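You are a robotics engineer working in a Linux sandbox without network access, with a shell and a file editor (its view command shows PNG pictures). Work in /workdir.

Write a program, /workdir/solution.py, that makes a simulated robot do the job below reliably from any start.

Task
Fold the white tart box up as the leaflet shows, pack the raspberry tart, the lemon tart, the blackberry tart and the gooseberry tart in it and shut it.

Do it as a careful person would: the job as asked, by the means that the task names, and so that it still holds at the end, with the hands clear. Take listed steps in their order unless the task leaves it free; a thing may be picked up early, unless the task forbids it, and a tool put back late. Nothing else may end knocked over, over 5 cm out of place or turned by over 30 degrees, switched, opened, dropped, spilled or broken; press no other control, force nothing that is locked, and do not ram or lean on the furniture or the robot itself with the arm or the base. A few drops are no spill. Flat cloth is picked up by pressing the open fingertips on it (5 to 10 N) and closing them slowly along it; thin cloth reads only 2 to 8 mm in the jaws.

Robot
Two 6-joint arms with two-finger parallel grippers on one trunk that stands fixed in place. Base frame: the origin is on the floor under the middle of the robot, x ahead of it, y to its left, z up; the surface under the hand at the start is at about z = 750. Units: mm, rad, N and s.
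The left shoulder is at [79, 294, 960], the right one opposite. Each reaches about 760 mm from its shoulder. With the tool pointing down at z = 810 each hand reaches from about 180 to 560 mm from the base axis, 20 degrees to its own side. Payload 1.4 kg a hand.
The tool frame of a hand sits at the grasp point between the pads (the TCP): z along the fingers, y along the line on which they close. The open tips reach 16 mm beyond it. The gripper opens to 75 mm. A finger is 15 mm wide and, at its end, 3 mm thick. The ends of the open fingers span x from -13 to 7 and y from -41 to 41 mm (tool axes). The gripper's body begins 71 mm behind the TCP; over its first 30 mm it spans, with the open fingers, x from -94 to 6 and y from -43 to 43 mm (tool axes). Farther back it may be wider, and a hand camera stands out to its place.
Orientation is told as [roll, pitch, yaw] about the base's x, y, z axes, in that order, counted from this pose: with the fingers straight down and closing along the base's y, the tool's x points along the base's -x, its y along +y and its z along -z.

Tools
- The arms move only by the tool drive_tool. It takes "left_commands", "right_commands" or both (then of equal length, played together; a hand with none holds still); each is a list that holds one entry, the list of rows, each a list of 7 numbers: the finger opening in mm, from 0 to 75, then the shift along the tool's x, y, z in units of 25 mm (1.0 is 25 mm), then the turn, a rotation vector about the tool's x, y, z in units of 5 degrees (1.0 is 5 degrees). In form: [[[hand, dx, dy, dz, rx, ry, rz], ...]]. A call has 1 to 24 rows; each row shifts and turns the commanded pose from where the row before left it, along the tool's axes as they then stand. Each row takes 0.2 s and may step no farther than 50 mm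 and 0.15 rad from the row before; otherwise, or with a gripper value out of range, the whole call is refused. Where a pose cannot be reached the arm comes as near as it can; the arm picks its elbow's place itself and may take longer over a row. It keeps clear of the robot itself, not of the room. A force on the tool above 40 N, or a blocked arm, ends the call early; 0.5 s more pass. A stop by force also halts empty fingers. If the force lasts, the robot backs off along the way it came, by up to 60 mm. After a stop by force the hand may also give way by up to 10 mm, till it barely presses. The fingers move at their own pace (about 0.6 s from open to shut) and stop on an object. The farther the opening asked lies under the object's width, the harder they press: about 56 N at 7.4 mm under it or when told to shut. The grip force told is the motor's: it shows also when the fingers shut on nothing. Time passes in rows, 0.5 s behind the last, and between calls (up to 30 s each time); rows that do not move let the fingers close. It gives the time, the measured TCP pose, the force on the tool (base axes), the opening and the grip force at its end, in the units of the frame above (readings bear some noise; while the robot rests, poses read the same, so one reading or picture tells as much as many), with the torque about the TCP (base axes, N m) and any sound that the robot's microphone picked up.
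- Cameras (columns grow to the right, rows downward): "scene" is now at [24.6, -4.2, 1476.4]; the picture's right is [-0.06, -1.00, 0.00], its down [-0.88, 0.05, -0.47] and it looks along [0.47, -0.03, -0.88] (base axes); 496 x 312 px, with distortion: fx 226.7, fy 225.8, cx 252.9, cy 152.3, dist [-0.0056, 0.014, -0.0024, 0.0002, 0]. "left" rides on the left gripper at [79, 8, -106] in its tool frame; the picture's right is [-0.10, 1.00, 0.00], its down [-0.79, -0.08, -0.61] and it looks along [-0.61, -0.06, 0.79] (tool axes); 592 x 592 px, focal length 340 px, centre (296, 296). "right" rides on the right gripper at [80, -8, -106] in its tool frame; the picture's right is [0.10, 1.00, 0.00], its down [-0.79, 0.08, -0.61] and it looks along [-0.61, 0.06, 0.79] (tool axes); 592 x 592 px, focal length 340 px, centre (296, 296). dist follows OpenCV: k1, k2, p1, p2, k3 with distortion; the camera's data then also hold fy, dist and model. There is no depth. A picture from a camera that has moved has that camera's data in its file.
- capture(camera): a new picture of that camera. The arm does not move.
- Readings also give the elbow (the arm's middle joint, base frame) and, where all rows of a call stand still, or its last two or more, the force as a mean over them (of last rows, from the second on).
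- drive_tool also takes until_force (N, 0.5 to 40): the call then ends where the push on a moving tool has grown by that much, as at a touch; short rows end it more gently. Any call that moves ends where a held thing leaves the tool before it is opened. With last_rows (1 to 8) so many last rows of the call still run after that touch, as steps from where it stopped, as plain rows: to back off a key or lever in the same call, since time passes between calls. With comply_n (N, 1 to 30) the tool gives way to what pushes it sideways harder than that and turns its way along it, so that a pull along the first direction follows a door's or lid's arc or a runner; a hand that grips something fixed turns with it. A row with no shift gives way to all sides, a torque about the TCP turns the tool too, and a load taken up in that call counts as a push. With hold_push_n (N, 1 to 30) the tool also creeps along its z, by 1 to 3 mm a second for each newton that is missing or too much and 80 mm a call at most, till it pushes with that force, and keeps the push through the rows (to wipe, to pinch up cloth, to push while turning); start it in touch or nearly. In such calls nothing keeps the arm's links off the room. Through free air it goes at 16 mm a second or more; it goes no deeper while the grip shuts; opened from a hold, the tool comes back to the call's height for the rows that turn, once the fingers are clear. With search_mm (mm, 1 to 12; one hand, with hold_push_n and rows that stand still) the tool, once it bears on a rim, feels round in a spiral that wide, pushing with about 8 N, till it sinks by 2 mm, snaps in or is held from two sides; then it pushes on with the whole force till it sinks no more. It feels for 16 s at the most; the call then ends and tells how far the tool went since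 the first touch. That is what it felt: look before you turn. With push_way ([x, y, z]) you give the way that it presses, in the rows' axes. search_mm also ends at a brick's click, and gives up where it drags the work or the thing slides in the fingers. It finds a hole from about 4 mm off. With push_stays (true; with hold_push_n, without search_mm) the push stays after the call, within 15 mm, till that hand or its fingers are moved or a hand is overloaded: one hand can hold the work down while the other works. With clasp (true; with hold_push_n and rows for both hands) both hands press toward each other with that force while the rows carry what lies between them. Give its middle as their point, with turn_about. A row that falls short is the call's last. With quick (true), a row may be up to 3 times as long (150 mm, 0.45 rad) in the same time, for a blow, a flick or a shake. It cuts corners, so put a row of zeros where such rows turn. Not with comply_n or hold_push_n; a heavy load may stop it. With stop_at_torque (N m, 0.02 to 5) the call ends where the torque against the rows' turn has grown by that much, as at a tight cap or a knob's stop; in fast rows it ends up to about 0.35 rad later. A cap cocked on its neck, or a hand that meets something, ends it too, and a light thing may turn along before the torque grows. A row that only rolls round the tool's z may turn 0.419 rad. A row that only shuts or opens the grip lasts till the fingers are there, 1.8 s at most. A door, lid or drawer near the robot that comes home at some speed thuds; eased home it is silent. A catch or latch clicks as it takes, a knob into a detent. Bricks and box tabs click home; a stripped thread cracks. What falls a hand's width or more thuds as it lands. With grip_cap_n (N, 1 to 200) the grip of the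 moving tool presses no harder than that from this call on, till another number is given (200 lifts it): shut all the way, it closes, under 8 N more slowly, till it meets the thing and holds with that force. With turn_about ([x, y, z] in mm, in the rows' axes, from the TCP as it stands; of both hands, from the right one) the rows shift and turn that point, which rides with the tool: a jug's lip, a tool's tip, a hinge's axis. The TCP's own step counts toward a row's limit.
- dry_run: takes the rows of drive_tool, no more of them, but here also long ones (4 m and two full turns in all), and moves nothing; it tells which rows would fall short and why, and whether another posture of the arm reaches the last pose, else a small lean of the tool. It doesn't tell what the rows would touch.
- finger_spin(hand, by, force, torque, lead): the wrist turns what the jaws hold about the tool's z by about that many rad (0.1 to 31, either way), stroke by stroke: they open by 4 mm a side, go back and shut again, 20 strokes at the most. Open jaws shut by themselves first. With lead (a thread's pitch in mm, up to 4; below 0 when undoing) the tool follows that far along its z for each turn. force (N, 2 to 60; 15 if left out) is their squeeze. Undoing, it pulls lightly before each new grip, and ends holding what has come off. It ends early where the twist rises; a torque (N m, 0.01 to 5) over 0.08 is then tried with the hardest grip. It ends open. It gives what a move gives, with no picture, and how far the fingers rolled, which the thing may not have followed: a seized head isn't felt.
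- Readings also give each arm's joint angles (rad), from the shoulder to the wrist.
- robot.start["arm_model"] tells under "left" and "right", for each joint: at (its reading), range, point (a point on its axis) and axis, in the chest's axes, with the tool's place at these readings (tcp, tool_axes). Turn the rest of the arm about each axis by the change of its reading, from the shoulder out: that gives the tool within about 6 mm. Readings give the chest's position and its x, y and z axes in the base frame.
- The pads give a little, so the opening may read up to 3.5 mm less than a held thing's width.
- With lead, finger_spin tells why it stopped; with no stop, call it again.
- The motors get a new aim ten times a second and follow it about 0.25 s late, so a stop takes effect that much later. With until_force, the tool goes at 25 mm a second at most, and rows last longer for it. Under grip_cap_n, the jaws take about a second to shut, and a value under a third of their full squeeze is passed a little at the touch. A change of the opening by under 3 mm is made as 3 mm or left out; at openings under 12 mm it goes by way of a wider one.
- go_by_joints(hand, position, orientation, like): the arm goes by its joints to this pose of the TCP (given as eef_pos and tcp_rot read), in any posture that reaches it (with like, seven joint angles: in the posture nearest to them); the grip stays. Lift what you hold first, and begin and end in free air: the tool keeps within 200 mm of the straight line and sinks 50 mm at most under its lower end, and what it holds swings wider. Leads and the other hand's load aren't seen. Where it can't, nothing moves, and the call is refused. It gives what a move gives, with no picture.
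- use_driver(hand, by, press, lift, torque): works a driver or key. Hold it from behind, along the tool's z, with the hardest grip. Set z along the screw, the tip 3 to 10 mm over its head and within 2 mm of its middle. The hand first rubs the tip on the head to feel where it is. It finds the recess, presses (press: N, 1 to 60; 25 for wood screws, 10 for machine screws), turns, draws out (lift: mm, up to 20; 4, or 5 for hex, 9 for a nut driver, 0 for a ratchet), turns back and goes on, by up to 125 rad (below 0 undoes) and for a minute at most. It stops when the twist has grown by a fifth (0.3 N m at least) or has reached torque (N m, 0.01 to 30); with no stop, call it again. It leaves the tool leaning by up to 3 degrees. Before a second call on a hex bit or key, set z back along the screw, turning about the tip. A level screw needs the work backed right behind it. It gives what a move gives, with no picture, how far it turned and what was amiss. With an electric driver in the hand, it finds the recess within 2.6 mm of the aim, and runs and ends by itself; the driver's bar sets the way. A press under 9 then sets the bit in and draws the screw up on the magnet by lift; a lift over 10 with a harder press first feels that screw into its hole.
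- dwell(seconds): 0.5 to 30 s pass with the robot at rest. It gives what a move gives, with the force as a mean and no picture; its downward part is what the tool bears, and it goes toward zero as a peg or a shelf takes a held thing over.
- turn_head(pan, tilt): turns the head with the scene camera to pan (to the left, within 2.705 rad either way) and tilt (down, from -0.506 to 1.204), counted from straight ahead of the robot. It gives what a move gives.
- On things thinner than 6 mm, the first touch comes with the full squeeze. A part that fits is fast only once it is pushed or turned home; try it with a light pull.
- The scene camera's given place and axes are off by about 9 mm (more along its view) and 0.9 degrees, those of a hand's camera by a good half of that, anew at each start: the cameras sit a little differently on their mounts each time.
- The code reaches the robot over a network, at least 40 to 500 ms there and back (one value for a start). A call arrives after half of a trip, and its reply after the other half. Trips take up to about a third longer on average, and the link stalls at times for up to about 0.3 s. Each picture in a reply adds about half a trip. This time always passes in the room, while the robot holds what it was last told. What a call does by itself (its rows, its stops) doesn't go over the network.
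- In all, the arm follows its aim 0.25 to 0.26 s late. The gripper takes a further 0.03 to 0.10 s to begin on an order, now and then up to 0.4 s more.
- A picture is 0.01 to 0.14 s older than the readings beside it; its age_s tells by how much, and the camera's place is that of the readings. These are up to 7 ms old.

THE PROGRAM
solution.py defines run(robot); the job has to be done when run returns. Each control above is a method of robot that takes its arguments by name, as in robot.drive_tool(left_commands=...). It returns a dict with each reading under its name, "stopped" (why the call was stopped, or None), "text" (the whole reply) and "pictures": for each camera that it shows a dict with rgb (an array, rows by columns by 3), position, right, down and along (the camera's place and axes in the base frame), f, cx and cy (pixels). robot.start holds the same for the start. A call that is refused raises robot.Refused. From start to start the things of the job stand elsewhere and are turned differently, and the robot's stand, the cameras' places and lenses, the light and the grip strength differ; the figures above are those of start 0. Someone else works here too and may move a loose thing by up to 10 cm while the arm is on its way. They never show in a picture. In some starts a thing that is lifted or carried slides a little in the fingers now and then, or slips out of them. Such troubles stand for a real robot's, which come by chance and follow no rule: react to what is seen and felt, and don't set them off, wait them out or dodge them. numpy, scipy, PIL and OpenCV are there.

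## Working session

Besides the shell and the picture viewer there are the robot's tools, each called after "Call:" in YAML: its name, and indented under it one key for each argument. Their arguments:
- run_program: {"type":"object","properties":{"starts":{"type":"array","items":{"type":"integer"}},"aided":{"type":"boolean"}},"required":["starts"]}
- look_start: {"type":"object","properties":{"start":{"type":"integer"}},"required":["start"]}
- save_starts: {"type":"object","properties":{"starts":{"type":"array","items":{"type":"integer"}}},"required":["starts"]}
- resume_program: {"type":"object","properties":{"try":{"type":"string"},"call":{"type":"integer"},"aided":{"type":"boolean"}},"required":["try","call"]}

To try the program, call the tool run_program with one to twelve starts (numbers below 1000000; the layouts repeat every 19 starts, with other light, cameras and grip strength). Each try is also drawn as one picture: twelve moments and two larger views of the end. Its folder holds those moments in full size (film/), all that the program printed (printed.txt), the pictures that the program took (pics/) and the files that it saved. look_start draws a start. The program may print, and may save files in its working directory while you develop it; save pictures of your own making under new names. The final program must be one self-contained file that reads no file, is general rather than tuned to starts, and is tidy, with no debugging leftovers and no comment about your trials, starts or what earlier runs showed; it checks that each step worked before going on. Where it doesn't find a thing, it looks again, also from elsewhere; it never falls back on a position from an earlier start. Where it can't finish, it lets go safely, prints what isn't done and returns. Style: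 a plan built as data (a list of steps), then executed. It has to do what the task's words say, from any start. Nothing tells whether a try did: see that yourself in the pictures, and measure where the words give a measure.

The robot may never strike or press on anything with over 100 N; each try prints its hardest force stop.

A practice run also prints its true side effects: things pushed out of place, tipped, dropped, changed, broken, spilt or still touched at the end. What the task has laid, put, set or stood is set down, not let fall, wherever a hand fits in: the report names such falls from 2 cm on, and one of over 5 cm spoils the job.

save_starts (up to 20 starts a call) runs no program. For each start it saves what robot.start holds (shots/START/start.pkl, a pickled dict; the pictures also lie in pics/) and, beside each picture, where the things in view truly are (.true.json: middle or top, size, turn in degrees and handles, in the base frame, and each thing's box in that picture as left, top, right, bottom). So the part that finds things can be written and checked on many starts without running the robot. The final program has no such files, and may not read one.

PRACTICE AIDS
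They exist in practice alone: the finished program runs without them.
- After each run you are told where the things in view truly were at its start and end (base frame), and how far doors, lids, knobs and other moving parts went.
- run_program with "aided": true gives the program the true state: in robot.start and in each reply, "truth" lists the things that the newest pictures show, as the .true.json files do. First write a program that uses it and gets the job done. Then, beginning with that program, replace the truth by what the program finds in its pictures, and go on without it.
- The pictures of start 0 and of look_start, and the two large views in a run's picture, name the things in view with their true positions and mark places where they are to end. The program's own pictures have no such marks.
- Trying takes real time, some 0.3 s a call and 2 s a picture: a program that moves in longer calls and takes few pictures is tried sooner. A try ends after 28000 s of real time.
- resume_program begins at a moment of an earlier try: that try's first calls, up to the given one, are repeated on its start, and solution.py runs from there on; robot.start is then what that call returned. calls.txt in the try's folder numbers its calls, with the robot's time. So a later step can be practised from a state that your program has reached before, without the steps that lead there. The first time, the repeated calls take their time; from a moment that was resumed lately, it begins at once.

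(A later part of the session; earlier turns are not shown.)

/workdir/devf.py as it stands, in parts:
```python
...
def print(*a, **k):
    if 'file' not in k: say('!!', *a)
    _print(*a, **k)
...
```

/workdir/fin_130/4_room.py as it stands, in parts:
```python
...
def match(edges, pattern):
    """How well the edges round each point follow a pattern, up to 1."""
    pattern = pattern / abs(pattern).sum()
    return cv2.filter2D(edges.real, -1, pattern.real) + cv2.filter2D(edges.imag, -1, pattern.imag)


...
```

View /workdir/v/a.png

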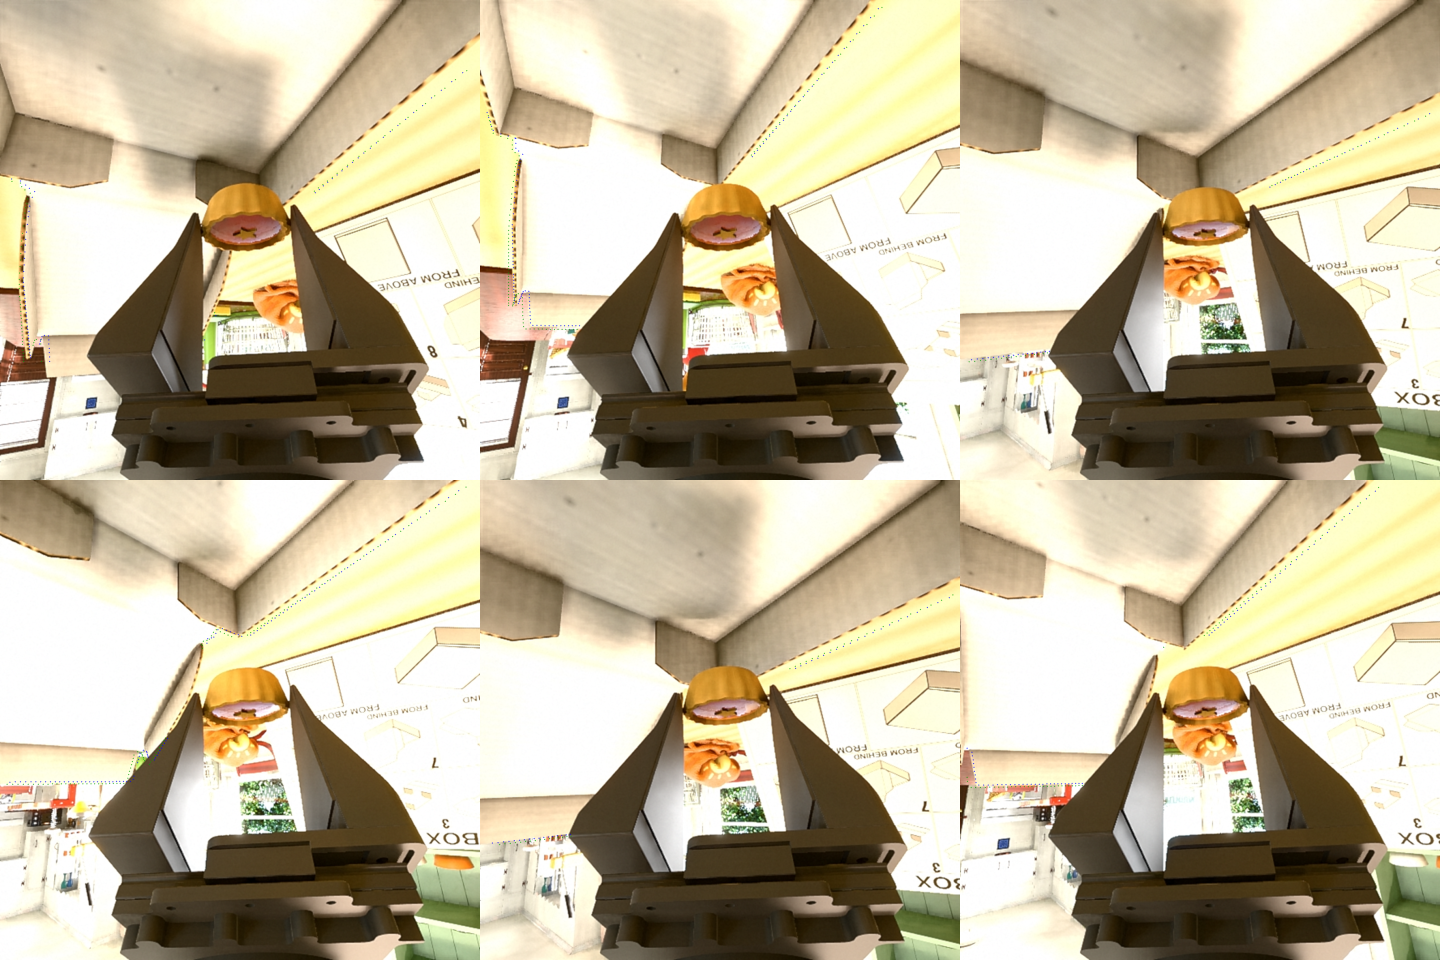

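```bash
cd /workdir; grep -n "moved" devf.py | head; cat > t_gl.py <<'E'
import re,glob,sys,numpy as np
rows=[];fails=0
for f in sorted(glob.glob('runs/12[7-9]_start*/log.txt')+glob.glob('runs/130_start*/log.txt')):
    step=None
    for l in open(f):
        if l.startswith('== '): step=int(l.split()[1])
        if step in (16,17,18,19):
            m=re.match(r'= #(\d+) hand r15 share(\S+) len(\d+) moved\[(.*?)\] err\[(.*?)\] cam\[(.*?)\]',l)
            if m: rows.append([float(m[2]),int(m[3])]+[float(x) for g in (4,5,6) for x in m[g].split(',')])
            if re.match(r'\? #\d+ locate failed r15',l): fails+=1; print(f,step,l[:30].strip())
R=np.array(rows);print(len(R),fails)
d=np.hypot(R[:,2],R[:,3]);print('moved xy pct',np.percentile(d,[50,75,90,95,99,100]))
print('cam',np.percentile(np.abs(R[:,8:]),[50,90,100],axis=0))
print('len',np.percentile(R[:,1],[0,5,25,50,100]))
E
python3 t_gl.py; grep -h -B3 "cannot reach far" runs/130_start{95,96,100,111}/log.txt | ./F | head -60
```

```text
56:    say(f"= #{DEV['n']} {'scene' if view.size[0] < 500 else 'hand'} r{reach} share{f.share:.2f} len{f.length:.0f} moved{I(f.box.values - box.values)}", f"err{I(f.box.values - t.values)} cam{I(f.pose[0] - view.pose[0])}" if t else I(f.box.values),
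73:traced('fit_errors', lambda o, arms, guess: f"moved{I(o.values - guess.values)} " + (f"err{(o.values - tframe().values).round(1)} " if DEV['B'] else '') + ' '.join(f"{a.hand} n{len(a.sightings)} rms{np.sqrt(np.mean(a.misfits(a.errors, o)[15:] ** 2)):.1f} tips{a.tips is not None}" for a in arms))
 #404 r g[-121,257,93] e[1,2,1] w75.0 G0 F[-2,-7,-1] B[417,-94,-9] BW31 FL66 FWg98 LID-2 NW98
* spot_tarts r[-117,279]/[-118,262,13] l[-34,242]/[-38,229,13] b[-80,363]/[-85,341,13] g[-6,309]/[-5,308,13] 
 #405 r g[-121,257,93] e[1,2,1] w75.0 G0 F[-2,-7,-1] B[417,-94,-9] BW31 FL66 FWg98 LID-2 NW98
!! pack the raspberry tart: the right hand cannot reach far enough
--
 #539 l g[-34,-36,11] e[0,1,1] w47.5 G1 F[-5,10,3] B[381,-144,-2] BW29 FL65 FWg98 LID-2 NW98
 #540 l g[-34,-36,11] e[-1,1,2] w61.5 G0 F[2,-2,0] B[381,-144,-2] BW29 FL65 FWg98 LID-2 NW98
 #540 l g[-34,-36,11] e[-1,1,2] w61.5 G0 F[2,-2,0] B[381,-144,-2] BW29 FL65 FWg98 LID-2 NW98
!! pack the lemon tart: the left hand cannot reach far enough
--
 #440 r g[19,195,93] e[-3,0,3] w74.8 G0 F[-6,-8,0] B[477,-95,-8] BW30 FL68 FWg99 LID-2 NW97
* spot_tarts r[39,205]/[33,199,13] l[63,289]/[55,282,13] b[-46,228]/[-51,223,13] g[-22,314]/[-28,305,13] 
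 #441 r g[19,195,93] e[-3,0,3] w74.8 G0 F[-6,-8,0] B[477,-95,-8] BW30 FL68 FWg99 LID-2 NW97
!! pack the raspberry tart: the right hand cannot reach far enough
--
 #538 l g[113,360,11] e[-1,0,3] w46.2 G2 F[-1,-1,6] B[396,-135,6] BW32 FL64 FWg99 LID-2 NW96
 #539 l g[113,360,11] e[-1,-1,1] w61.9 G0 F[0,1,1] B[396,-135,6] BW32 FL64 FWg99 LID-2 NW96
 #540 l g[113,360,93] e[-1,-1,-1] w61.9 G0 F[0,-1,-4] B[396,-135,6] BW32 FL64 FWg99 LID-2 NW96
!! pack the raspberry tart: the left hand cannot reach far enoughTraceback (most recent call last):
  File "/workdir/t_gl.py", line 6, in <module>
    if l.startswith('== '): step=int(l.split()[1])
                                 ~~~^^^^^^^^^^^^^^
ValueError: invalid literal for int() with base 10: 'end'
```

```bash
cd /workdir; sed -n 1,230p fin/6_rig.py; cat fin/9_plan.py
```

```text
# ---------------------------------------------------------------- moving and looking

# One way to do something: the hand, what speaks against it, its poses in the box frame, and the details.
Option = namedtuple("Option", "hand cost poses detail", defaults=[None])
BULK = np.array([(79, 0, -112, 21), (-78, -28, -80, 17), (-78, 28, -80, 17), (-10, -28, -80, 17), (-10, 28, -80, 17),
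                 (-44, 0, -112, 31), (-44, 0, -166, 42), (-3, -10, -54, 10), (-3, 10, -54, 10), (-84, -10, -60, 11),
                 (-84, 10, -60, 11), (1, -3, 12, 5), (1, 3, 12, 5)], float)
PARKED = {hand: Pose((230, y, 180), attitude(0), 75) for hand, y in zip(HANDS, (400, -400))}
WAYS_OUT = (0, 40), (40, 0), (0, 90), (50, 50), (90, 0), (90, 60), (140, 0), (140, 80)
AT_EASE, SAFE_GAP, BODY_MARGIN = 20.0, 35.0, 34.0
OUT_OF_REACH = r" hand out of reach(?:.*short by ([\d.]+) mm and ([\d.]+) rad)?"


def fill(start, path, speed, spin):
    """The path with so many more poses that no row is longer than speed (mm) or spin (degrees)."""
    poses = []
    for pose in path:
        push = np.linalg.norm(pose.push - start.push)
        length = max((np.linalg.norm(pose.tip - start.tip) + push) / speed, push / 4,
                     np.degrees(np.linalg.norm(rotvec(start.rotation.T @ pose.rotation))) / spin)
        count = max(1, int(np.ceil(length - 1e-3)))
        poses += [start.toward(pose, (i + 1) / count) for i in range(count)]
        start = pose
    return poses


def joint_path(postures):
    def count(a, b):
        return int(np.abs((b - a) * [1, 1, 1, 0.55, 0.55, 0.5]).max() / 0.06) + 2

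    return np.concatenate([np.linspace(a, b, count(a, b))[1:] for a, b in zip(postures, postures[1:])])


class Rig:
    """Moves the hands in the box frame, and keeps track of the box."""

    def __init__(self, robot):
        self.robot, self.reply = robot, robot.start
        self.arms = {hand: Arm(robot.start, hand) for hand in HANDS}
        self.box, self.shape, self.other_shapes, self.room = Frame(400, -100, 0), Shape({}), [], None
        self.eye, self.last_views, self.tints, self.clicks = None, {}, {}, 0
        self.sheet, self.tarts, self.packed, self.locked, self.attempt = None, {}, {}, {}, 0

    def all_tarts(self):
        """Where the tarts were last seen, in the base frame; the packed ones go with the box."""
        return self.tarts | {name: self.box.world(middle) for name, middle in self.packed.items()}

    def for_arm(self, hand, pose):
        """A pose of the box frame as the arm's model has to take it."""
        return pose.seen_from(WORLD, self.box).but(shift=-self.arms[hand].offset)

    def in_box(self, hand, pose):
        return pose.but(shift=self.arms[hand].offset).seen_from(self.box, WORLD)

    def goal(self, hand):
        return self.in_box(hand, self.arms[hand].goal)

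    def width(self, hand):
        return self.reply[hand + "_width"]

    def joints(self, hand):
        """The joints' angles, less what the hand's push has bent them by."""
        arm = self.arms[hand]
        q = arm.joints(self.reply)
        return q - arm.chain.effort(q, arm.goal.push) * Chain.HIDDEN_GIVE

    def where(self, hand):
        """The pose that the hand has got to."""
        return self.in_box(hand, self.arms[hand].pose_at(self.joints(hand), self.width(hand)))

    def miss(self, hand):
        """From the finger tips' goal to where they are."""
        return self.where(hand).tip - self.goal(hand).tip

    def lag(self, hand):
        return np.linalg.norm(self.miss(hand))

    def call(self, control, **arguments):
        try:
            self.reply = {**self.reply, **getattr(self.robot, control)(**arguments)}
        except self.robot.Refused as refusal:
            raise Trouble(f"{control} was refused: {refusal}") from refusal
        self.clicks += sum(line.count("click") for line in self.reply["text"].split("\n") if line.startswith("heard"))

    def pause(self, seconds):
        self.call("dwell", seconds=seconds)

    def go(self, hand, *path, speed=35.0, spin=6.5, rest=0, cap=None):
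        """Takes a hand through poses; it rests for so many rows at the end. cap limits the grip from now on."""
        arm = self.arms[hand]
        poses = fill(arm.goal, [self.for_arm(hand, pose) for pose in path], speed, spin)
        rows = arm.rows_for(poses + poses[-1:] * rest)
        while rows:
            extra, arm.cap = ({}, arm.cap) if cap in (None, arm.cap) else ({"grip_cap_n": cap}, cap)
            before = self.reply
            self.call("drive_tool", **{hand + "_commands": [[row for row, _ in rows[:24]]]}, **extra)
            stop, short = self.reply["stopped"], re.search(hand + OUT_OF_REACH, self.reply["text"])
            done = int(re.search(r"row (\d+)", stop)[1]) if stop and "row" in stop else min(len(rows), 24)
            (arm.q, arm.lead, arm.sent, arm.goal), rows = rows[done - 1][1], rows[done:]
            if stop:
                self.restore(OTHER[hand], before)
            if stop or short:
                self.stay(hand)
                if stop and (arm.holding or "left the tool" not in stop):
                    raise Trouble(stop)
                if short and not (short[1] and float(short[1]) < 4 and float(short[2]) < 0.1):
                    raise Trouble(f"the {hand} arm is in the robot's own way")
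                rows = arm.rows_for([state[-1] for _, state in rows] or poses[-1:] * bool(stop))
            if arm.holding and self.width(hand) < 0.8:
                raise Trouble(f"the {hand} hand has lost its hold")

    def stay(self, hand):
        """Makes the place that a hand has got to its command."""
        position, turns, joints = (list(self.reply[hand + key]) for key in ("_eef_pos", "_tcp_rot", "_joint angles"))
        with suppress(Trouble):
            self.call("go_by_joints", hand=hand, position=position, orientation=turns, like=joints)
        self.arms[hand].take_over(self.reply, self.arms[hand].goal.width)

    def restore(self, hand, before):
        """A stop leaves the resting hand slack as well; if it was pressing, it presses again."""
        arm, goal = self.arms[hand], self.goal(hand)
        arm.take_over(before, goal.width)
        if goal.push.any():
            self.go(hand, goal)

    def settle(self, hand, axes=(1, 1, 0), within=1.5):
        """Shifts the command until the tips rest at their goal despite the joints' friction."""
        arm = self.arms[hand]
        for _ in range(2):
            miss = self.miss(hand) * axes
            if np.linalg.norm(miss) > within:
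                arm.trim = np.clip(arm.trim - 0.7 * self.box.rotation @ miss, -12, 12)
                self.go(hand, self.goal(hand))

    def gap(self, balls):
        """How far balls of the base frame are from the things and from the card, in any shape that it may have."""
        local = np.concatenate([self.box.local(balls[..., :3]), balls[..., 3:]], -1)
        gaps = np.min([shape.gap(local) for shape in (self.shape, *self.other_shapes)], 0)
        return np.minimum(gaps, self.room.gap(balls)) if self.room else gaps

    def clearance(self, hand, postures, width):
        """The share of a safe distance that the arm keeps on a way; that distance grows from what its ends have."""
        postures = np.r_[[self.arms[hand].q], postures]
        other, balls = self.arms[OTHER[hand]], self.arms[hand].balls(postures, width)
        own = np.minimum(gap_between(balls, other.balls(other.q, other.goal.width)), body_gap(balls[:, :-7]))
        gaps, growth = np.minimum(self.gap(balls), 3.2 * (own - 21)), 6 * np.arange(len(postures))
        safe = np.minimum(np.minimum(gaps[0] + growth, gaps[-1] + growth[::-1]), SAFE_GAP)
        return 1 - ((safe - gaps) / (np.maximum(safe, 0) + 10)).max()

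    def detour(self, hand, way, width):
        """Bends a way that passes close to something, by trial, till it keeps clearer; gives it and its clearance."""
        arm, chance, widest = self.arms[hand], np.random.default_rng(0), self.clearance(hand, way, width)
        knots = np.r_[[arm.q], way][np.linspace(0, len(way), 5).round().astype(int)]
        for _ in range(250):
            tried = knots + np.outer((0, *chance.random(3), 0), chance.normal(0, 0.15, 6))
            if widest < 0.7 and (arm.chain.room(tried) >= np.minimum(arm.chain.room(knots), 0.15)).all():
                if (share := self.clearance(hand, joint_path(tried), width)) > widest + 0.01:
                    knots, way, widest = tried, joint_path(tried), share
        return way, widest

    def travel(self, hand, pose, least=0.15):
        """Takes a hand through free air, by the shortest of several ways that keeps clear of everything."""
        arm = self.arms[hand]
        last = arm.solve(self.for_arm(hand, pose))
        if last is None:
            raise Trouble(f"the {hand} hand cannot reach far enough")
        if np.abs(last - arm.q).max() > 0.5:
            arm.offset, arm.trim = np.zeros(3), np.zeros(3)

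        def exits(end, q):
            raised = [arm.solve(end.back(back).but(shift=EZ * up), q) for back, up in WAYS_OUT]
            return [[q]] + [[q, high] for high in raised if high is not None and arm.chain.room(high) > 0.03]

        ways = []
        for out, home in product(exits(arm.goal, arm.q), exits(self.for_arm(hand, pose), last)):
            middles = (out[-1] + home[-1]) / 2 - np.outer((0.2, 0.45, 0.7), (0, 0.8, 0.3, -1.1, 0, 0))
            ways += [joint_path(out + middle + home[::-1])
                     for middle in [[]] + [[q] for q in middles if arm.chain.room(q) > 0.04]]
        best, widest, width = None, -np.inf, max(arm.goal.width, pose.width)
        for way in sorted(ways, key=len):
            share = self.clearance(hand, way, width)
            best, widest = (way, share) if share > widest + 0.02 else (best, widest)
            if widest > 0.85:
                break
        if widest < 0.6:
            best, widest = self.detour(hand, best, width)
        if widest < least:
            raise Trouble(f"there is no clear way for the {hand} hand")
        path = [self.in_box(hand, arm.pose_at(q, arm.goal.width if i < 2 else pose.width)) for i, q in enumerate(best)]
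        self.go(hand, *path[:-1], pose, speed=42, spin=8)

    def is_parked(self, hand):
        return np.linalg.norm(self.arms[hand].goal.tip - PARKED[hand].tip) < 15

    def park(self, *hands):
        for hand in hands:
            if not self.is_parked(hand):
                self.travel(hand, PARKED[hand].seen_from(self.box, WORLD), -np.inf)

    def comfort(self, places, options, margin=15):
        """For each place of the box and each option, the least room (mm, or half degrees) left to the arm."""
        count = max(len(option.poses) for option in options)
        paths = [(option.poses + option.poses[-1:] * count)[:count] for option in options]
        tips = np.array([[pose.tip for pose in path] for path in paths])
        rotations = np.array([[pose.rotation for pose in path] for path in paths])
        bulk = np.tile(BULK, tips.shape[:2] + (1, 1))
        bulk[..., -6:, 1] += np.multiply.outer([[pose.width for pose in path] for path in paths], [-0.5, 0.5] * 3)
        result = np.empty((len(places), len(options)))
        for hand, arm in self.arms.items():
            own = np.array([option.hand == hand for option in options])
            for i, place in enumerate(places if own.any() else []):
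                rotation = place.rotation @ rotations[own]
                position = place.world(tips[own]) - rotation @ TIP
                q = arm.chain.postures(position, rotation) - arm.errors[:6]
                true, read = placed(bulk[own], position, rotation), placed(bulk[own], *arm.chain.forward(q)[:2])
                result[i, own] = np.min([2 * np.degrees(arm.chain.room(q)), self.room.gap(true) - margin,
                                         body_gap(read) - BODY_MARGIN - 3 * self.attempt], (0, 2))
        return result

    def arm_balls(self, option, place=None):
        """The balls of an arm at each pose of an option."""
        arm, poses = self.arms[option.hand], [pose.seen_from(WORLD, place or self.box) for pose in option.poses]
        rotations = np.array([pose.rotation for pose in poses])
        q = arm.chain.postures(WORLD.world([pose.tip for pose in poses]) - rotations @ TIP, rotations)
        return arm.balls(q - arm.errors[:6], max(pose.width for pose in poses))

    def worth(self, places, options, margin=15):
        """How good the options are at each place. A new attempt weighs them a little differently."""
        whims = [min(self.attempt, 2) * np.sin(99 * self.attempt * (option.poses[0].rotation @ [1, 2, 3]).sum()) ** 2
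                 for option in options]
# ---------------------------------------------------------------- the plan

# wanted: the least angles that creases must keep for the step to count; moved: the creases that it may leave anywhere;
# look: how to see what a failed attempt has left, if the usual way does not serve.
Step = namedtuple("Step", "name action arguments wanted moved look", defaults=[(), {}, (), None])
EARS = ("far front ear", "far back ear", "near back ear", "near front ear")
PLAN = [
    Step("find the blank and the tarts", find_things),
    Step("learn the arms' errors", calibrate),
    Step("stand one side up", stand_sides, (1,), moved=SIDES),
    Step("stand the other side up", stand_sides, (2,), moved=SIDES),
    Step("turn the four ears in", fold_ears, (EARS,), dict.fromkeys(EARS, 60)),
    Step("raise the front wall", tip_box, ("front wall", 78, 96, 35, (390, -275, 5)), {"front wall": 24}),
    Step("bend the wall top over", bend_wall_top, (), {"wall top": 42}, ("front wall",)),
    Step("lock the inner wall", hem, moved=("front wall", "wall top", "inner wall")),
    Step("raise the back wall", raise_back_wall, (), {"back wall": 18}),
    Step("start the near wing", bend_wing, ("near wing",), {"near wing": 48}),
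    *(Step(f"bend the {name}", bend_wing, (name,), {name: 72}) for name in WINGS[::-1]),
    *(Step(f"press the {name} in", press_wing, (name,), {name: 94}) for name in WINGS),
    Step("fold the flap in", fold_flap, ("flap", FLAP_FOLD, SHUTTING_PLACE), {"flap": 55}),
    Step("set the box ready", make_ready),
    *(Step(f"pack the {name} tart", pack, (name,)) for name in FILLINGS),
    Step("see that all four are in", check_tarts),
    Step("shut the lid", shut_lid, look=see_lid),
]
SETBACKS = Trouble, ValueError  # A search that has nothing to choose from raises the latter.


def let_go(rig):
    """Opens the hands where they are and draws them back into free air."""
    for hand, arm in rig.arms.items():
        arm.holding = False
        if not rig.is_parked(hand):
            with suppress(Trouble):
                pose = rig.where(hand)
                wide = pose.but(width=min(max(pose.width + 14, 60), 75))
                rig.go(hand, pose.but(width=pose.width + 14), wide, rest=3, cap=200)
                rig.go(hand, wide.back(45), wide.back(45).but(shift=25 * EZ), speed=10)


def recover(rig, step):
    """Lets go and looks how things stand; says whether that has become clear."""
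    let_go(rig)
    names = [name for name in (*step.wanted, *step.moved) if name not in SIDES + EARS or rig.shape[name] < 77]
    unsure = {name: (-22 if name in EARS else 0, step.wanted.get(name, 74) + 28) for name in names}
    with suppress(*SETBACKS):
        if step.look:
            step.look(rig)
        elif rig.tints:
            rig.survey(unsure)
            rig.inspect(unsure, 20, 6)
        return True
    return False


def carry_out(rig, step):
    """Tries a step until it is seen to have worked; says whether it has."""
    for attempt in range(5):
        rig.attempt = attempt
        try:
            step.action(rig, *step.arguments)
        except SETBACKS as trouble:
            print(f"{step.name}: {trouble}")
            if not (recover(rig, step) and step.wanted):
                continue
        if all(rig.shape[name] >= least - 2 * attempt for name, least in step.wanted.items()):
            return True
    return False


def run(robot):
    rig = Rig(robot)
    for i, step in enumerate(PLAN):
        if not carry_out(rig, step):
            let_go(rig)
            print("Not done:", "; ".join(rest.name for rest in PLAN[i:]))
            break
    else:
        print("The box is folded, packed and shut.")
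    with suppress(Trouble):
        rig.park(*HANDS)
```

```bash
cd /workdir; sed -i "s/if l.startswith('== '): step=int(l.split()\[1\])/if l.startswith('== '): step=int(l.split()[1]) if l.split()[1].isdigit() else -1/" t_gl.py; python3 t_gl.py; cat fin/5_arm.py; sed -n '/^== 16/,/^== 17/p' runs/130_start95/log.txt | ./F | head -50
```

```text
runs/129_start83/log.txt 18 ? #501 locate failed r15 B[388
runs/129_start86/log.txt 17 ? #469 locate failed r15 B[393
runs/129_start86/log.txt 17 ? #501 locate failed r15 B[393
runs/129_start86/log.txt 18 ? #527 locate failed r15 B[393
runs/129_start86/log.txt 18 ? #560 locate failed r15 B[393
runs/129_start86/log.txt 19 ? #589 locate failed r15 B[393
runs/130_start100/log.txt 16 ? #467 locate failed r15 B[477
runs/130_start111/log.txt 16 ? #410 locate failed r15 B[396
runs/130_start111/log.txt 16 ? #450 locate failed r15 B[396
runs/130_start111/log.txt 16 ? #488 locate failed r15 B[396
runs/130_start111/log.txt 16 ? #528 locate failed r15 B[396
runs/130_start111/log.txt 16 ? #566 locate failed r15 B[396
119 12
moved xy pct [ 3.16227766  5.65685425  8.01245155 10.13137085 15.56228001 22.8035085 ]
cam [[ 0.  0.  2.]
 [ 1.  1.  4.]
 [ 1.  2. 10.]]
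len [ 76.  122.8 212.  432.  896. ]
# ---------------------------------------------------------------- the arms


class Arm:
    """One arm: its command, and the errors between what its motors read and where it truly is."""

    # Joint offsets, sag of three joints per N m, turn and shift of the camera on its mount.
    PRIOR = np.r_[np.zeros(6), 0.0012, 0.0016, 0.0065, np.zeros(6)]
    SPREAD = np.r_[np.full(6, 0.035), 0.0007, 0.0007, 0.002, np.full(3, 0.007), np.full(3, 4.0)]
    TIP_CORNER = np.array([5.9, 1.7, 15.7])

    def __init__(self, start, hand):
        self.hand, self.chain, self.errors = hand, Chain(start, hand), self.PRIOR.copy()
        (position, rotation), (eye, axes) = read_pose(start, hand), View(start["pictures"][hand]).pose
        self.mount = rotation.T @ (eye - position), rotation.T @ axes
        self.sightings, self.tips = [], None
        self.offset, self.cap, self.holding = np.zeros(3), 200, False
        self.take_over(start, start[hand + "_width"])

    def take_over(self, reply, width):
        """Goes on from where the hand is."""
        self.q = self.sent = self.joints(reply)
        self.lead, self.trim, self.goal = np.zeros(6), np.zeros(3), self.pose_at(self.q, width)

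    def joints(self, reply):
        q = np.array(reply[self.hand + "_joint angles"])[Chain.JOINTS]
        exact = self.chain.inverse(*read_pose(reply, self.hand), q)
        return q if exact is None else exact

    def bend(self, weight, errors):
        return errors[:6] + np.r_[0, errors[6:9], 0, 0] * weight

    def true_pose(self, q):
        return self.chain.forward(q + self.bend(self.chain.weight(q), self.errors))[:2]

    def pose_at(self, q, width):
        position, rotation = self.true_pose(q)
        return Pose(WORLD.local(position + rotation @ TIP), rotation, width)

    def camera_on(self, position, rotation, errors):
        return position + rotation @ (self.mount[0] + errors[12:]), rotation @ self.mount[1] @ turn(errors[9:12])

    def solve(self, pose, q=None):
        """The motor angles (near q) that truly put the finger tips at this pose, or None."""
        position = WORLD.world(pose.tip) - pose.rotation @ TIP
        first = self.chain.postures(position, pose.rotation) if q is None else q + self.errors[:6]
        true = self.chain.inverse(position, pose.rotation, first)
        return None if true is None else true - self.bend(self.chain.weight(true - self.errors[:6]), self.errors)

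    def balls(self, q, width):
        """The hand, wrist and forearm (the last seven) as balls in the base frame, for one posture or many."""
        position, rotation, points, _ = self.chain.forward(q + self.errors[:6])
        hand = hand_balls(width)
        shares = np.linspace(0, 1, 7)[:, None]
        centres = np.concatenate([hand[:, :3] @ np.swapaxes(rotation, -1, -2) + position[..., None, :],
                                  points[..., 4:5, :], points[..., 3:5, :].mean(-2, keepdims=True),
                                  points[..., 2:3, :] * shares + points[..., 3:4, :] * (1 - shares)], -2)
        radii = np.broadcast_to(np.r_[hand[:, 3], np.full(9, 42.0)][:, None], centres.shape[:-1] + (1,))
        return np.concatenate([centres, radii], -1)

    def cover(self, q, width):
        """Balls that cover all of the arm in a picture."""
        points = self.chain.forward(q + self.errors[:6])[2]
        links = np.r_[np.linspace(points[1], points[2], 8), np.linspace(points[2], points[3], 10)]
        return np.r_[self.balls(q, width) + [0, 0, 0, 9], np.c_[links, np.r_[np.full(8, 70), np.linspace(75, 52, 10)]]]

    def rows_for(self, poses):
        """For each pose of the base frame the row of drive_tool and the arm's state after it."""
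        q, lead, sent, rows = self.q, self.lead, self.sent, []
        for pose in poses:
            before, q = q, self.solve(pose.but(shift=self.trim), q)
            if q is None:
                raise Trouble(f"the {self.hand} hand cannot reach far enough")
            lead = np.clip(lead + 2 * (q - before), -Chain.FRICTION, Chain.FRICTION)
            command = q + lead + self.chain.effort(q, pose.push) * (Chain.GIVE + Chain.HIDDEN_GIVE)
            command = np.clip(command, self.chain.limits[:, 0] + 0.035, self.chain.limits[:, 1] - 0.035)
            step = self.chain.step(sent, command)
            count = int(max(np.linalg.norm(step[:3]) / 46, np.linalg.norm(step[3:]) / 0.143)) + 1
            for part in np.linspace(sent, command, count + 1)[1:]:
                row = np.r_[np.clip(pose.width, 0, 75), self.chain.step(sent, part) / np.repeat([25, np.radians(5)], 3)]
                rows.append((row.tolist(), (q, lead, part, pose)))
                sent = part
        return rows

    def add_sighting(self, q, fit):
        covariance = fit.covariance[3:, 3:] + np.diag(np.repeat([0.003, 0.8], 3) ** 2)
        whiten = np.linalg.inv(np.linalg.cholesky(covariance))
        self.sightings.append((q, self.chain.weight(q), fit.box, *fit.pose, whiten))

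    def misfits(self, errors, box):
        """All sightings of the flat blank and of the finger tips against the model, in standard deviations."""
        parts = [(errors - self.PRIOR) / self.SPREAD]
        for q, weight, seen, eye, axes, whiten in self.sightings:
            position, rotation = self.camera_on(*self.chain.forward(q + self.bend(weight, errors))[:2], errors)
            rotation = seen.rotation @ box.rotation.T @ rotation
            parts.append(whiten @ np.r_[rotvec(rotation @ axes.T), seen.world(box.local(position)) - eye])
        if self.tips:
            lens, pixels, width = self.tips
            corners = np.array([(self.TIP_CORNER + EY * width / 2) * [1, side, 1] for side in (-1, 1)])
            parts.append((project(corners, self.camera_on(np.zeros(3), np.eye(3), errors), *lens) - pixels).ravel())
        return np.concatenate(parts)


def fit_errors(arms, guess):
    """Fits both arms' errors and the blank's place to all sightings; gives that place."""
    spread = np.array([10.0, 10.0, 1.7])

    def misfits(x):
        parts = [arm.misfits(errors, Frame(*x[30:])) for arm, errors in zip(arms, x[:30].reshape(2, -1))]
        return np.concatenate(parts + [(x[30:] - guess.values) / spread])

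    first = np.concatenate([arm.errors for arm in arms] + [guess.values])
    scale = np.r_[Arm.SPREAD, Arm.SPREAD, spread]
    x = least_squares(misfits, first, x_scale=scale, loss="soft_l1", f_scale=2.0, max_nfev=20).x
    for arm, errors in zip(arms, x[:30].reshape(2, -1)):
        arm.errors = errors
        arm.goal = arm.pose_at(arm.q, arm.goal.width)
    return Frame(*x[30:])


def body_gap(balls):
    """How far balls are from the robot's platform and from the arms' feet."""
    x, y, z, radius = np.moveaxis(balls, -1, 0)
    platform = np.hypot(np.maximum(x - 146, 0), np.maximum(z - 835, 0))
    foot = np.hypot(np.maximum(np.hypot(x - 60, np.abs(y) - 300) - 40, 0), np.maximum(z - 990, 0))
    return (np.minimum(platform, foot) - radius).min(-1)
== 16 pack the raspberry tart #399 t1214 B[417,-94,-9] BW31 FL66 FWg98 LID-2 NW98
= #400 scene r140 share0.95 len2168 moved[0,0,0] err[-4,-4,-2] cam[0,0,1]
* find_tarts r[-4,-10] l[-6,-10] b[-2,-12] g[-5,-13] sheet[400,186,56] 
 #401 r g[-104,-60,113] e[1,-1,-1] w75.0 G0 F[-1,-1,3] B[417,-94,-9] BW31 FL66 FWg98 LID-2 NW98
= #402 hand r45 share0.98 len904 moved[-2,-2,1] err[-6,-6,-1] cam[0,0,-2]
* best_route right comfort4 cost5 z[-24,24,-94] x[66,-66,-34] at[34,-36,11] 
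 #404 r g[-121,257,93] e[1,2,1] w75.0 G0 F[-2,-7,-1] B[417,-94,-9] BW31 FL66 FWg98 LID-2 NW98
* spot_tarts r[-117,279]/[-118,262,13] l[-34,242]/[-38,229,13] b[-80,363]/[-85,341,13] g[-6,309]/[-5,308,13] 
 #405 r g[-121,257,93] e[1,2,1] w75.0 G0 F[-2,-7,-1] B[417,-94,-9] BW31 FL66 FWg98 LID-2 NW98
!! pack the raspberry tart: the right hand cannot reach far enough
 #406 r g[-119,258,94] e[1,1,0] w75.0 G0 F[-3,-8,0] B[417,-94,-9] BW31 FL66 FWg98 LID-2 NW98
 #406 r g[-119,258,94] e[1,1,0] w75.0 G0 F[-3,-8,0] B[417,-94,-9] BW31 FL66 FWg98 LID-2 NW98
 #408 r g[-126,-327,180] e[0,1,-1] w75.0 G0 F[3,0,1] B[417,-94,-9] BW31 FL66 FWg98 LID-2 NW98
= #409 scene r140 share0.95 len2156 moved[1,2,0] err[-4,-4,-1] cam[0,0,1]
 #410 r g[-104,-60,113] e[1,-1,-1] w75.0 G0 F[0,0,2] B[417,-94,-9] BW31 FL66 FWg98 LID-2 NW98
= #411 hand r20 share0.98 len900 moved[-2,-2,1] err[-6,-6,-1] cam[0,0,-2]
 #412 r g[-127,-326,180] e[2,2,-2] w75.0 G0 F[0,0,3] B[417,-94,-9] BW31 FL66 FWg98 LID-2 NW98
= #413 scene r140 share0.94 len2136 moved[2,2,-1] err[-4,-4,-2] cam[0,0,1]
* find_tarts r[-4,-10] l[-6,-10] b[-2,-12] g[-5,-13] sheet[400,186,56] 
 #414 r g[-104,-60,113] e[0,0,0] w75.0 G0 F[1,0,2] B[417,-94,-9] BW31 FL66 FWg98 LID-2 NW98
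= #415 hand r45 share0.97 len908 moved[-2,-3,1] err[-6,-7,-1] cam[0,0,-2]
* best_route right comfort4 cost5 z[-24,24,-94] x[66,-66,-34] at[34,-36,11] 
 #417 r g[-120,258,93] e[1,0,-1] w75.0 G0 F[-2,-6,-1] B[417,-94,-9] BW31 FL66 FWg98 LID-2 NW98
* spot_tarts r[-116,267]/[-118,262,13] l[-37,234]/[-38,229,13] b[-82,349]/[-85,341,13] g[-3,313]/[-5,308,13] 
 #419 r g[-116,268,61] e[1,0,-7] w75.0 G0 F[-2,-4,2] B[417,-94,-9] BW31 FL66 FWg98 LID-2 NW98
* spot_tarts r[-114,269]/[-118,262,13] l[-35,236]/[-38,229,13] b[-81,353]/[-85,341,13] g[-1,319]/[-5,308,13] 
 #421 r g[-114,270,35] e[0,-1,-5] w75.0 G0 F[1,0,-1] B[417,-94,-9] BW31 FL66 FWg98 LID-2 NW98
 #422 r g[-114,270,11] e[0,-2,-2] w74.8 G0 F[0,2,4] B[417,-94,-9] BW31 FL66 FWg98 LID-2 NW98
 #423 r g[-114,270,11] e[2,3,-2] w68.8 G0 F[-4,-10,2] B[417,-94,-9] BW31 FL66 FWg98 LID-2 NW98
!#424 stopped in row 6 (right hand): the held thing left the tool; the commanded pose is now the measured one
 #426 r g[-114,270,11] e[1,0,1] w45.6 G3 F[1,2,1] B[417,-94,-9] BW31 FL66 FWg98 LID-2 NW98
 #427 dwell B[417,-94,-9] BW31 FL66 FWg98 LID-2 NW98
 #428 dwell B[417,-94,-9] BW31 FL66 FWg98 LID-2 NW98
 #429 dwell B[417,-94,-9] BW31 FL66 FWg98 LID-2 NW98
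 #430 r g[-114,270,45] e[0,-1,-3] w45.6 G2 F[-3,-8,0] B[417,-94,-9] BW31 FL66 FWg98 LID-2 NW98
 #432 r g[34,-36,78] e[-2,-3,-2] w45.6 G2 F[-1,0,-2] B[417,-94,-9] BW31 FL66 FWg98 LID-2 NW98
= #433 hand r15 share0.99 len824 moved[0,-3,0] err[-6,-10,-1] cam[0,0,2]
 #434 r g[34,-36,41] e[-1,-2,0] w45.6 G3 F[-1,1,2] B[417,-94,-9] BW31 FL66 FWg98 LID-2 NW98
 #435 r g[34,-36,19] e[-1,-2,0] w45.6 G2 F[-1,0,1] B[417,-94,-9] BW31 FL66 FWg98 LID-2 NW98
 #436 r g[34,-36,11] e[-1,-3,0] w45.6 G3 F[-1,1,2] B[417,-94,-9] BW31 FL66 FWg98 LID-2 NW98
 #437 r g[34,-36,11] e[-1,-3,-2] w61.6 G0 F[1,1,0] B[417,-94,-9] BW31 FL66 FWg98 LID-2 NW98
 #438 r g[34,-36,93] e[0,-2,-1] w61.6 G0 F[1,0,-3] B[417,-94,-9] BW31 FL66 FWg98 LID-2 NW98
* spot_tarts r[38,-44]/[37,-46,12] 
== 17 pack the lemon tart #439 t1309 B[417,-94,-9] BW31 FL66 FWg98 LID-2 NW98
```

```bash
cd /workdir; sed -n '/^== 17/,/^== 18/p' runs/130_start96/log.txt | ./F | head -70
```

```text
== 17 pack the lemon tart #516 t1417 B[381,-144,-2] BW29 FL65 FWg98 LID-2 NW98
 #517 r g[-169,-262,180] e[0,1,0] w75.0 G0 F[3,-2,1] B[381,-144,-2] BW29 FL65 FWg98 LID-2 NW98
= #518 scene r140 share0.92 len1936 moved[2,2,0] err[14,12,4] cam[0,0,0] BW=21/29
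* find_tarts r[13,12] l[3,13] b[4,8] g[2,9] sheet[431,112,66] 
 #519 r g[-104,-60,113] e[1,-1,0] w75.0 G0 F[-1,-1,2] B[381,-144,-2] BW29 FL65 FWg98 LID-2 NW98
= #520 hand r45 share0.98 len820 moved[0,2,-1] err[13,14,2] cam[0,0,0]
* best_route left comfort4 cost5 z[24,-24,-94] x[-66,66,-34] at[-34,-36,11] 
 #521 r g[-166,-268,180] e[-3,0,1] w75.0 G0 F[0,2,-2] B[381,-144,-2] BW29 FL65 FWg98 LID-2 NW98
 #522 l g[97,264,93] e[-3,3,3] w75.0 G0 F[-6,2,-1] B[381,-144,-2] BW29 FL65 FWg98 LID-2 NW98
* spot_tarts l[96,273]/[96,270,13] b[-15,227]/[-17,224,13] g[20,302]/[16,303,13] 
 #524 l g[96,272,61] e[-1,1,2] w75.0 G0 F[-3,-1,2] B[381,-144,-2] BW29 FL65 FWg98 LID-2 NW98
* spot_tarts l[96,275]/[96,270,13] b[-12,229]/[-17,224,13] g[20,306]/[16,303,13] 
 #526 l g[96,274,35] e[-1,-1,2] w75.0 G0 F[0,-1,2] B[381,-144,-2] BW29 FL65 FWg98 LID-2 NW98
 #527 l g[96,274,11] e[0,0,1] w75.0 G0 F[-1,0,3] B[381,-144,-2] BW29 FL65 FWg98 LID-2 NW98
 #528 l g[96,274,11] e[-1,0,-2] w66.2 G0 F[0,-2,0] B[381,-144,-2] BW29 FL65 FWg98 LID-2 NW98
 #529 l g[96,274,11] e[-1,-1,-1] w47.5 G1 F[-3,0,0] B[381,-144,-2] BW29 FL65 FWg98 LID-2 NW98
 #530 dwell B[381,-144,-2] BW29 FL65 FWg98 LID-2 NW98
 #531 dwell B[381,-144,-2] BW29 FL65 FWg98 LID-2 NW98
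 #532 dwell B[381,-144,-2] BW29 FL65 FWg98 LID-2 NW98
 #533 l g[96,274,45] e[0,-1,-1] w47.5 G2 F[0,-1,-3] B[381,-144,-2] BW29 FL65 FWg98 LID-2 NW98
 #535 l g[-34,-36,78] e[0,0,2] w47.5 G2 F[-6,11,-1] B[381,-144,-2] BW29 FL65 FWg98 LID-2 NW98
= #536 hand r15 share1.00 len544 moved[0,-8,0] err[13,6,3] cam[0,1,4]
 #537 l g[-34,-36,41] e[-1,4,-6] w47.5 G2 F[6,-11,-2] B[381,-144,-2] BW29 FL65 FWg98 LID-2 NW98
 #538 l g[-34,-36,19] e[-2,3,-2] w47.5 G2 F[-3,6,0] B[381,-144,-2] BW29 FL65 FWg98 LID-2 NW98
 #539 l g[-34,-36,11] e[0,1,1] w47.5 G1 F[-5,10,3] B[381,-144,-2] BW29 FL65 FWg98 LID-2 NW98
 #540 l g[-34,-36,11] e[-1,1,2] w61.5 G0 F[2,-2,0] B[381,-144,-2] BW29 FL65 FWg98 LID-2 NW98
 #540 l g[-34,-36,11] e[-1,1,2] w61.5 G0 F[2,-2,0] B[381,-144,-2] BW29 FL65 FWg98 LID-2 NW98
!! pack the lemon tart: the left hand cannot reach far enough
 #541 l g[-34,-35,13] e[0,0,2] w74.5 G0 F[1,-3,0] B[380,-145,-1] BW28 FL65 FWg98 LID-2 NW98
 #542 l g[-45,-25,80] e[-2,1,0] w74.5 G0 F[5,-10,0] B[380,-145,-2] BW28 FL65 FWg98 LID-2 NW98
 #544 l g[-159,540,180] e[1,-2,-2] w74.5 G0 F[3,2,1] B[380,-145,-2] BW28 FL65 FWg98 LID-2 NW98
= #545 scene r140 share0.92 len1920 moved[-1,5,1] err[14,12,3] cam[0,0,0]
 #546 r g[-80,-46,242] e[-3,0,1] w75.0 G0 F[-5,-3,-2] B[380,-145,-2] BW28 FL65 FWg98 LID-2 NW98
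= #547 hand r20 share0.98 len1264 moved[0,3,-1] err[13,15,3] cam[0,0,3]
 #548 r g[-167,-268,180] e[-1,0,-1] w75.0 G0 F[3,-1,1] B[380,-145,-2] BW28 FL65 FWg98 LID-2 NW98
= #549 scene r140 share0.92 len1880 moved[0,-3,1] err[13,12,3] cam[0,0,0]
* find_tarts r[14,12] l[12,11] b[4,8] g[2,9] sheet[431,112,66] 
 #550 r g[-80,-46,242] e[0,0,2] w75.0 G0 F[-4,-2,-2] B[380,-145,-2] BW28 FL65 FWg98 LID-2 NW98
= #551 hand r45 share0.98 len1236 moved[1,3,-1] err[14,15,3] cam[0,0,3]
* best_route right comfort-15 cost5 z[0,0,-100] x[-50,87,0] at[-36,-33,12] 
 #552 r g[-35,-50,94] e[-5,-2,1] w75.0 G0 F[0,0,2] B[380,-145,-2] BW28 FL65 FWg98 LID-2 NW98
* spot_tarts r[34,-41]/[36,-33,12] l[-31,-51]/[-28,-45,12] 
== 18 pack the blackberry tart #553 t1494 B[380,-145,-2] BW28 FL65 FWg98 LID-2 NW98
```

```bash
cd /workdir; sed -n 1,244p fin/1_chain.py
```

```text
"""Folds the tart box as its leaflet shows, packs the four tarts in it and shuts the lid. Units: mm, N, s."""
import re
from collections import namedtuple
from contextlib import suppress
from copy import copy
from functools import cached_property
from itertools import product

import cv2
import numpy as np
from scipy.ndimage import binary_dilation, binary_opening, distance_transform_edt, label, map_coordinates
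from scipy.optimize import least_squares, linear_sum_assignment
from scipy.spatial.transform import Rotation

HANDS = ("left", "right")
OTHER = {"left": "right", "right": "left"}
TABLE = 750.0
CARD = 3.0
DOWN = np.diag([-1.0, 1.0, -1.0])
TIP = np.array([1.0, 0.0, 16.0])
CAMERA = np.array([79.0, 0.0, -122.0])
EX, EY, EZ = np.eye(3)


class Trouble(Exception):
    """Something has not gone as it should."""


# ---------------------------------------------------------------- poses and kinematics


def turn(vector):
    """The rotation matrix of a rotation vector."""
    x, y, z = vector
    angle = np.sqrt(x * x + y * y + z * z)
    if angle < 1e-9:
        return np.eye(3)
    k = np.array([[0, -z, y], [z, 0, -x], [-y, x, 0]]) / angle
    return np.eye(3) + np.sin(angle) * k + (1 - np.cos(angle)) * k @ k


def about(axis, degrees):
    return turn(np.asarray(axis, float) * np.radians(degrees))


def rotvec(matrix):
    return Rotation.from_matrix(matrix).as_rotvec()


def orthonormal(matrix):
    u, _, vt = np.linalg.svd(matrix)
    return u @ vt


def sin(degrees):
    return np.sin(np.radians(degrees))


def cos(degrees):
    return np.cos(np.radians(degrees))


def attitude(yaw, lean=0.0):
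    """A hand that points down. At yaw 0 it closes along Y with its camera at -X; lean lowers the camera's side."""
    return about(EZ, yaw) @ about(EY, -lean) @ DOWN


def hand_balls(width):
    """The hand as balls (x, y, z, radius) in the tool frame."""
    finger = [(1, 1, 12, 4), (-3, 2, 0, 7), (-1, 4, -16, 7), (-16, 4, -14, 8), (-2, 6, -34, 9), (-22, 7, -32, 10),
              (-38, 7, -36, 9), (-3, 10, -54, 10), (-28, 10, -54, 12), (-56, 10, -54, 11), (-84, 10, -60, 11)]
    balls = [(x, side * (y + width / 2), z, radius) for x, y, z, radius in finger for side in (-1, 1)]
    balls += [(x, y, -80, 17) for x in (-10, -44, -78) for y in (-28, 0, 28)]
    balls += [(-44, 0, z, 31) for z in (-112, -140, -168)] + [(15, 0, -122, 9), (45, 0, -120, 9), (79, 0, -112, 21)]
    return np.array(balls, float)


def placed(balls, position, rotation):
    """Balls of the tool frame for a TCP pose, or for many."""
    centres = balls[..., :3] @ np.swapaxes(rotation, -1, -2) + position[..., None, :]
    return np.concatenate([centres, np.broadcast_to(balls[..., 3:], centres[..., :1].shape)], -1)


def gap_between(a, b):
    """The least distance between two sets of balls."""
    apart = np.linalg.norm(a[..., :, None, :3] - b[..., None, :, :3], axis=-1)
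    return (apart - a[..., :, None, 3] - b[..., None, :, 3]).min((-1, -2))


class Frame:
    """A place on the table: x, y and the turn in degrees."""

    def __init__(self, x, y, yaw):
        self.values = np.array([x, y, yaw], float)
        self.origin, self.rotation = np.array([x, y, TABLE]), about(EZ, yaw)

    def world(self, points):
        return np.asarray(points, float) @ self.rotation.T + self.origin

    def local(self, points):
        return (np.asarray(points, float) - self.origin) @ self.rotation

    def distance(self, other):
        """About how far a corner of the box goes from one place to the other."""
        change = self.values - other.values
        return np.hypot(*change[:2]) + 2 * abs(change[2])


WORLD = Frame(0, 0, 0)


class Pose:
    """The middle of the finger tips, the hand's rotation, its opening and the force that it pushes with."""

    def __init__(self, tip, rotation, width=0.0, push=(0, 0, 0)):
        self.tip, self.rotation = np.array(tip, float), rotation
        self.width, self.push = float(width), np.array(push, float)

    def but(self, tip=None, width=None, push=None, shift=(0, 0, 0)):
        return Pose(np.add(self.tip if tip is None else tip, shift), self.rotation,
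                    self.width if width is None else width, self.push if push is None else push)

    def back(self, length):
        """The same pose, drawn back along the fingers."""
        return self.but(shift=-length * self.rotation[:, 2])

    def toward(self, other, share):
        rotation = self.rotation @ turn(rotvec(self.rotation.T @ other.rotation) * share)
        return Pose(self.tip + (other.tip - self.tip) * share, rotation,
                    self.width + (other.width - self.width) * share, self.push + (other.push - self.push) * share)

    def seen_from(self, frame, own):
        """This pose of the frame own, told in another frame."""
        change = frame.rotation.T @ own.rotation
        return Pose(frame.local(own.world(self.tip)), change @ self.rotation, self.width, change @ self.push)

    def balls(self):
        """The hand, and the wrist whichever way it is bent."""
        balls = np.r_[hand_balls(self.width + 3), [(-44, 0, -168, 48)]]
        return placed(balls, self.tip - self.rotation @ TIP, self.rotation)


def read_pose(reply, hand):
    rotation = Rotation.from_euler("xyz", reply[hand + "_tcp_rot"]).as_matrix() @ DOWN
    return np.array(reply[hand + "_eef_pos"], float), rotation


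class Chain:
    """The kinematics of one arm as its motors read it."""

    JOINTS = [0, 1, 3, 4, 5, 6]
    # The give of each joint in rad per N m: in its motor, which the readings show, and behind it, which they don't.
    GIVE = np.array([1 / 300] * 3 + [1 / 11] * 3)
    HIDDEN_GIVE = np.array([0.0012, 0.0012, 0.0016, 0.0065, 0.0065, 0.0065])
    # How far friction lets each joint trail its command.
    FRICTION = np.array([0.0005, 0.003, 0.003, 0.008, 0.009, 0.009])

    def __init__(self, start, hand):
        model = start["arm_model"][hand]
        axes, origin = np.array(start["chest axes"]).T, np.array(start["chest position"])
        self.at = np.array(model["at"])[self.JOINTS]
        self.limits = np.array(model["range"])[self.JOINTS]
        self.limits[2, 0] = 0.4
        self.points = np.array(model["point"])[self.JOINTS] @ axes.T + origin
        self.axes = np.array(model["axis"])[self.JOINTS] @ axes.T
        self.axes /= np.linalg.norm(self.axes, axis=1)[:, None]
        self.skews = np.cross(np.eye(3), self.axes[:, None])
        self.tcp = axes @ np.array(model["tcp"]) + origin
        self.tool = orthonormal(axes @ np.array(model["tool_axes"]).T)

    def forward(self, q):
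        """TCP position and rotation, and each joint's point and axis, for one posture or many."""
        angles = (q - self.at)[..., None, None]
        turns = np.eye(3) + np.sin(angles) * self.skews + (1 - np.cos(angles)) * (self.skews @ self.skews)
        rotation, shift = np.eye(3), np.zeros(3)
        points, axes = np.empty(q.shape + (3,)), np.empty(q.shape + (3,))
        for i in range(6):
            points[..., i, :], axes[..., i, :] = rotation @ self.points[i] + shift, rotation @ self.axes[i]
            rotation = rotation @ turns[..., i, :, :]
            shift = points[..., i, :] - rotation @ self.points[i]
        return rotation @ self.tcp + shift, rotation @ self.tool, points, axes

    def step(self, q, to):
        """The TCP's shift and turn from one posture to another, in the tool's axes."""
        (start, end), (axes, rotation) = self.forward(np.array([q, to]))[:2]
        return np.r_[(end - start) @ axes, rotvec(axes.T @ rotation)]

    def inverse(self, position, rotation, q):
        """The joint angles near q for a TCP pose, or None."""
        q = np.array(q, float)
        for _ in range(25):
            p, r, points, axes = self.forward(q)
            miss = np.r_[(position - p) / 200, rotvec(rotation @ r.T)]
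            if np.abs(miss).max() < 2e-4:
                return q
            jac = np.r_[np.cross(axes, p - points).T / 200, axes.T]
            step = np.linalg.solve(jac.T @ jac + 1e-4 * np.eye(6), jac.T @ miss)
            q += step * min(1.0, 0.5 / np.abs(step).max())
            q[2] = max(q[2], 0.3)
        return None

    def postures(self, positions, rotations):
        """The joint angles for many TCP poses at once, in closed form."""
        tcp, tool, points, axes = self.forward(np.zeros(6))
        side = axes[0, 2]
        centre = np.array([points[5, 0], points[0, 1], points[5, 2]])
        upper, fore, last = points[2] - points[1], points[3] - points[2], centre[2] - points[3, 2]
        wrist = positions + rotations @ (tool.T @ (centre - tcp))
        out = wrist - points[0]
        azimuth = np.arctan2(out[..., 1], out[..., 0])
        c, s = np.cos(azimuth)[..., None], np.sin(azimuth)[..., None]
        ahead, up = c * rotations[..., 0, :] + s * rotations[..., 1, :], rotations[..., 2, :]
        sideways = side * (c * rotations[..., 1, :] - s * rotations[..., 0, :])
        pitch = np.arctan2(ahead[..., 2], up[..., 2]) % (2 * np.pi)
        roll = np.arctan2(up[..., 0] * np.sin(pitch) - ahead[..., 0] * np.cos(pitch),
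                          ahead[..., 1] * np.cos(pitch) - up[..., 1] * np.sin(pitch))
        roll = (np.pi - side * (np.pi / 2 + roll)) % (2 * np.pi) - np.pi
        far = np.hypot(out[..., 0], out[..., 1]) - last * np.sin(pitch) - (points[1, 0] - points[0, 0])
        high = wrist[..., 2] - last * np.cos(pitch) - points[1, 2]
        a, b = np.hypot(upper[0], upper[2]), np.hypot(fore[0], fore[2])
        bend = np.arccos(np.clip((far ** 2 + high ** 2 - a * a - b * b) / (2 * a * b), -1, 1))
        shoulder = np.arctan2(far, high) - np.arctan2(b * np.sin(bend), a + b * np.cos(bend))
        elbow = bend - np.arctan2(fore[0], fore[2])
        swing = np.arccos(np.clip(sideways[..., 2], -1, 1))
        return np.stack([azimuth * side, shoulder, elbow, pitch - shoulder - elbow, swing, roll], -1)

    def room(self, q):
        """How far the joints are from their nearest stop, or from the stretched elbow."""
        return np.minimum(q - self.limits[:, 0], self.limits[:, 1] - q).min(-1)

    def effort(self, q, push):
        """The joints' torques with which the finger tips push with this force."""
        position, rotation, points, axes = self.forward(q)
        return np.cross(axes, position + rotation @ TIP - points) @ push / 1000

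    def weight(self, q):
        """The torque of the links' weight on each joint."""
        _, rotation, points, axes = self.forward(q)
        centres = [points[1:3].mean(0), points[2:4].mean(0), points[4], points[5] + rotation[:, 2] * 45]
        torque = np.zeros(6)
        for centre, mass, last in zip(centres, (1.5, 1.0, 0.8, 0.75), (2, 3, 4, 6)):
            arm = centre - points[:last]
            torque[:last] += mass * 9.81e-3 * (arm[:, 0] * axes[:last, 1] - arm[:, 1] * axes[:last, 0])
        return torque
```

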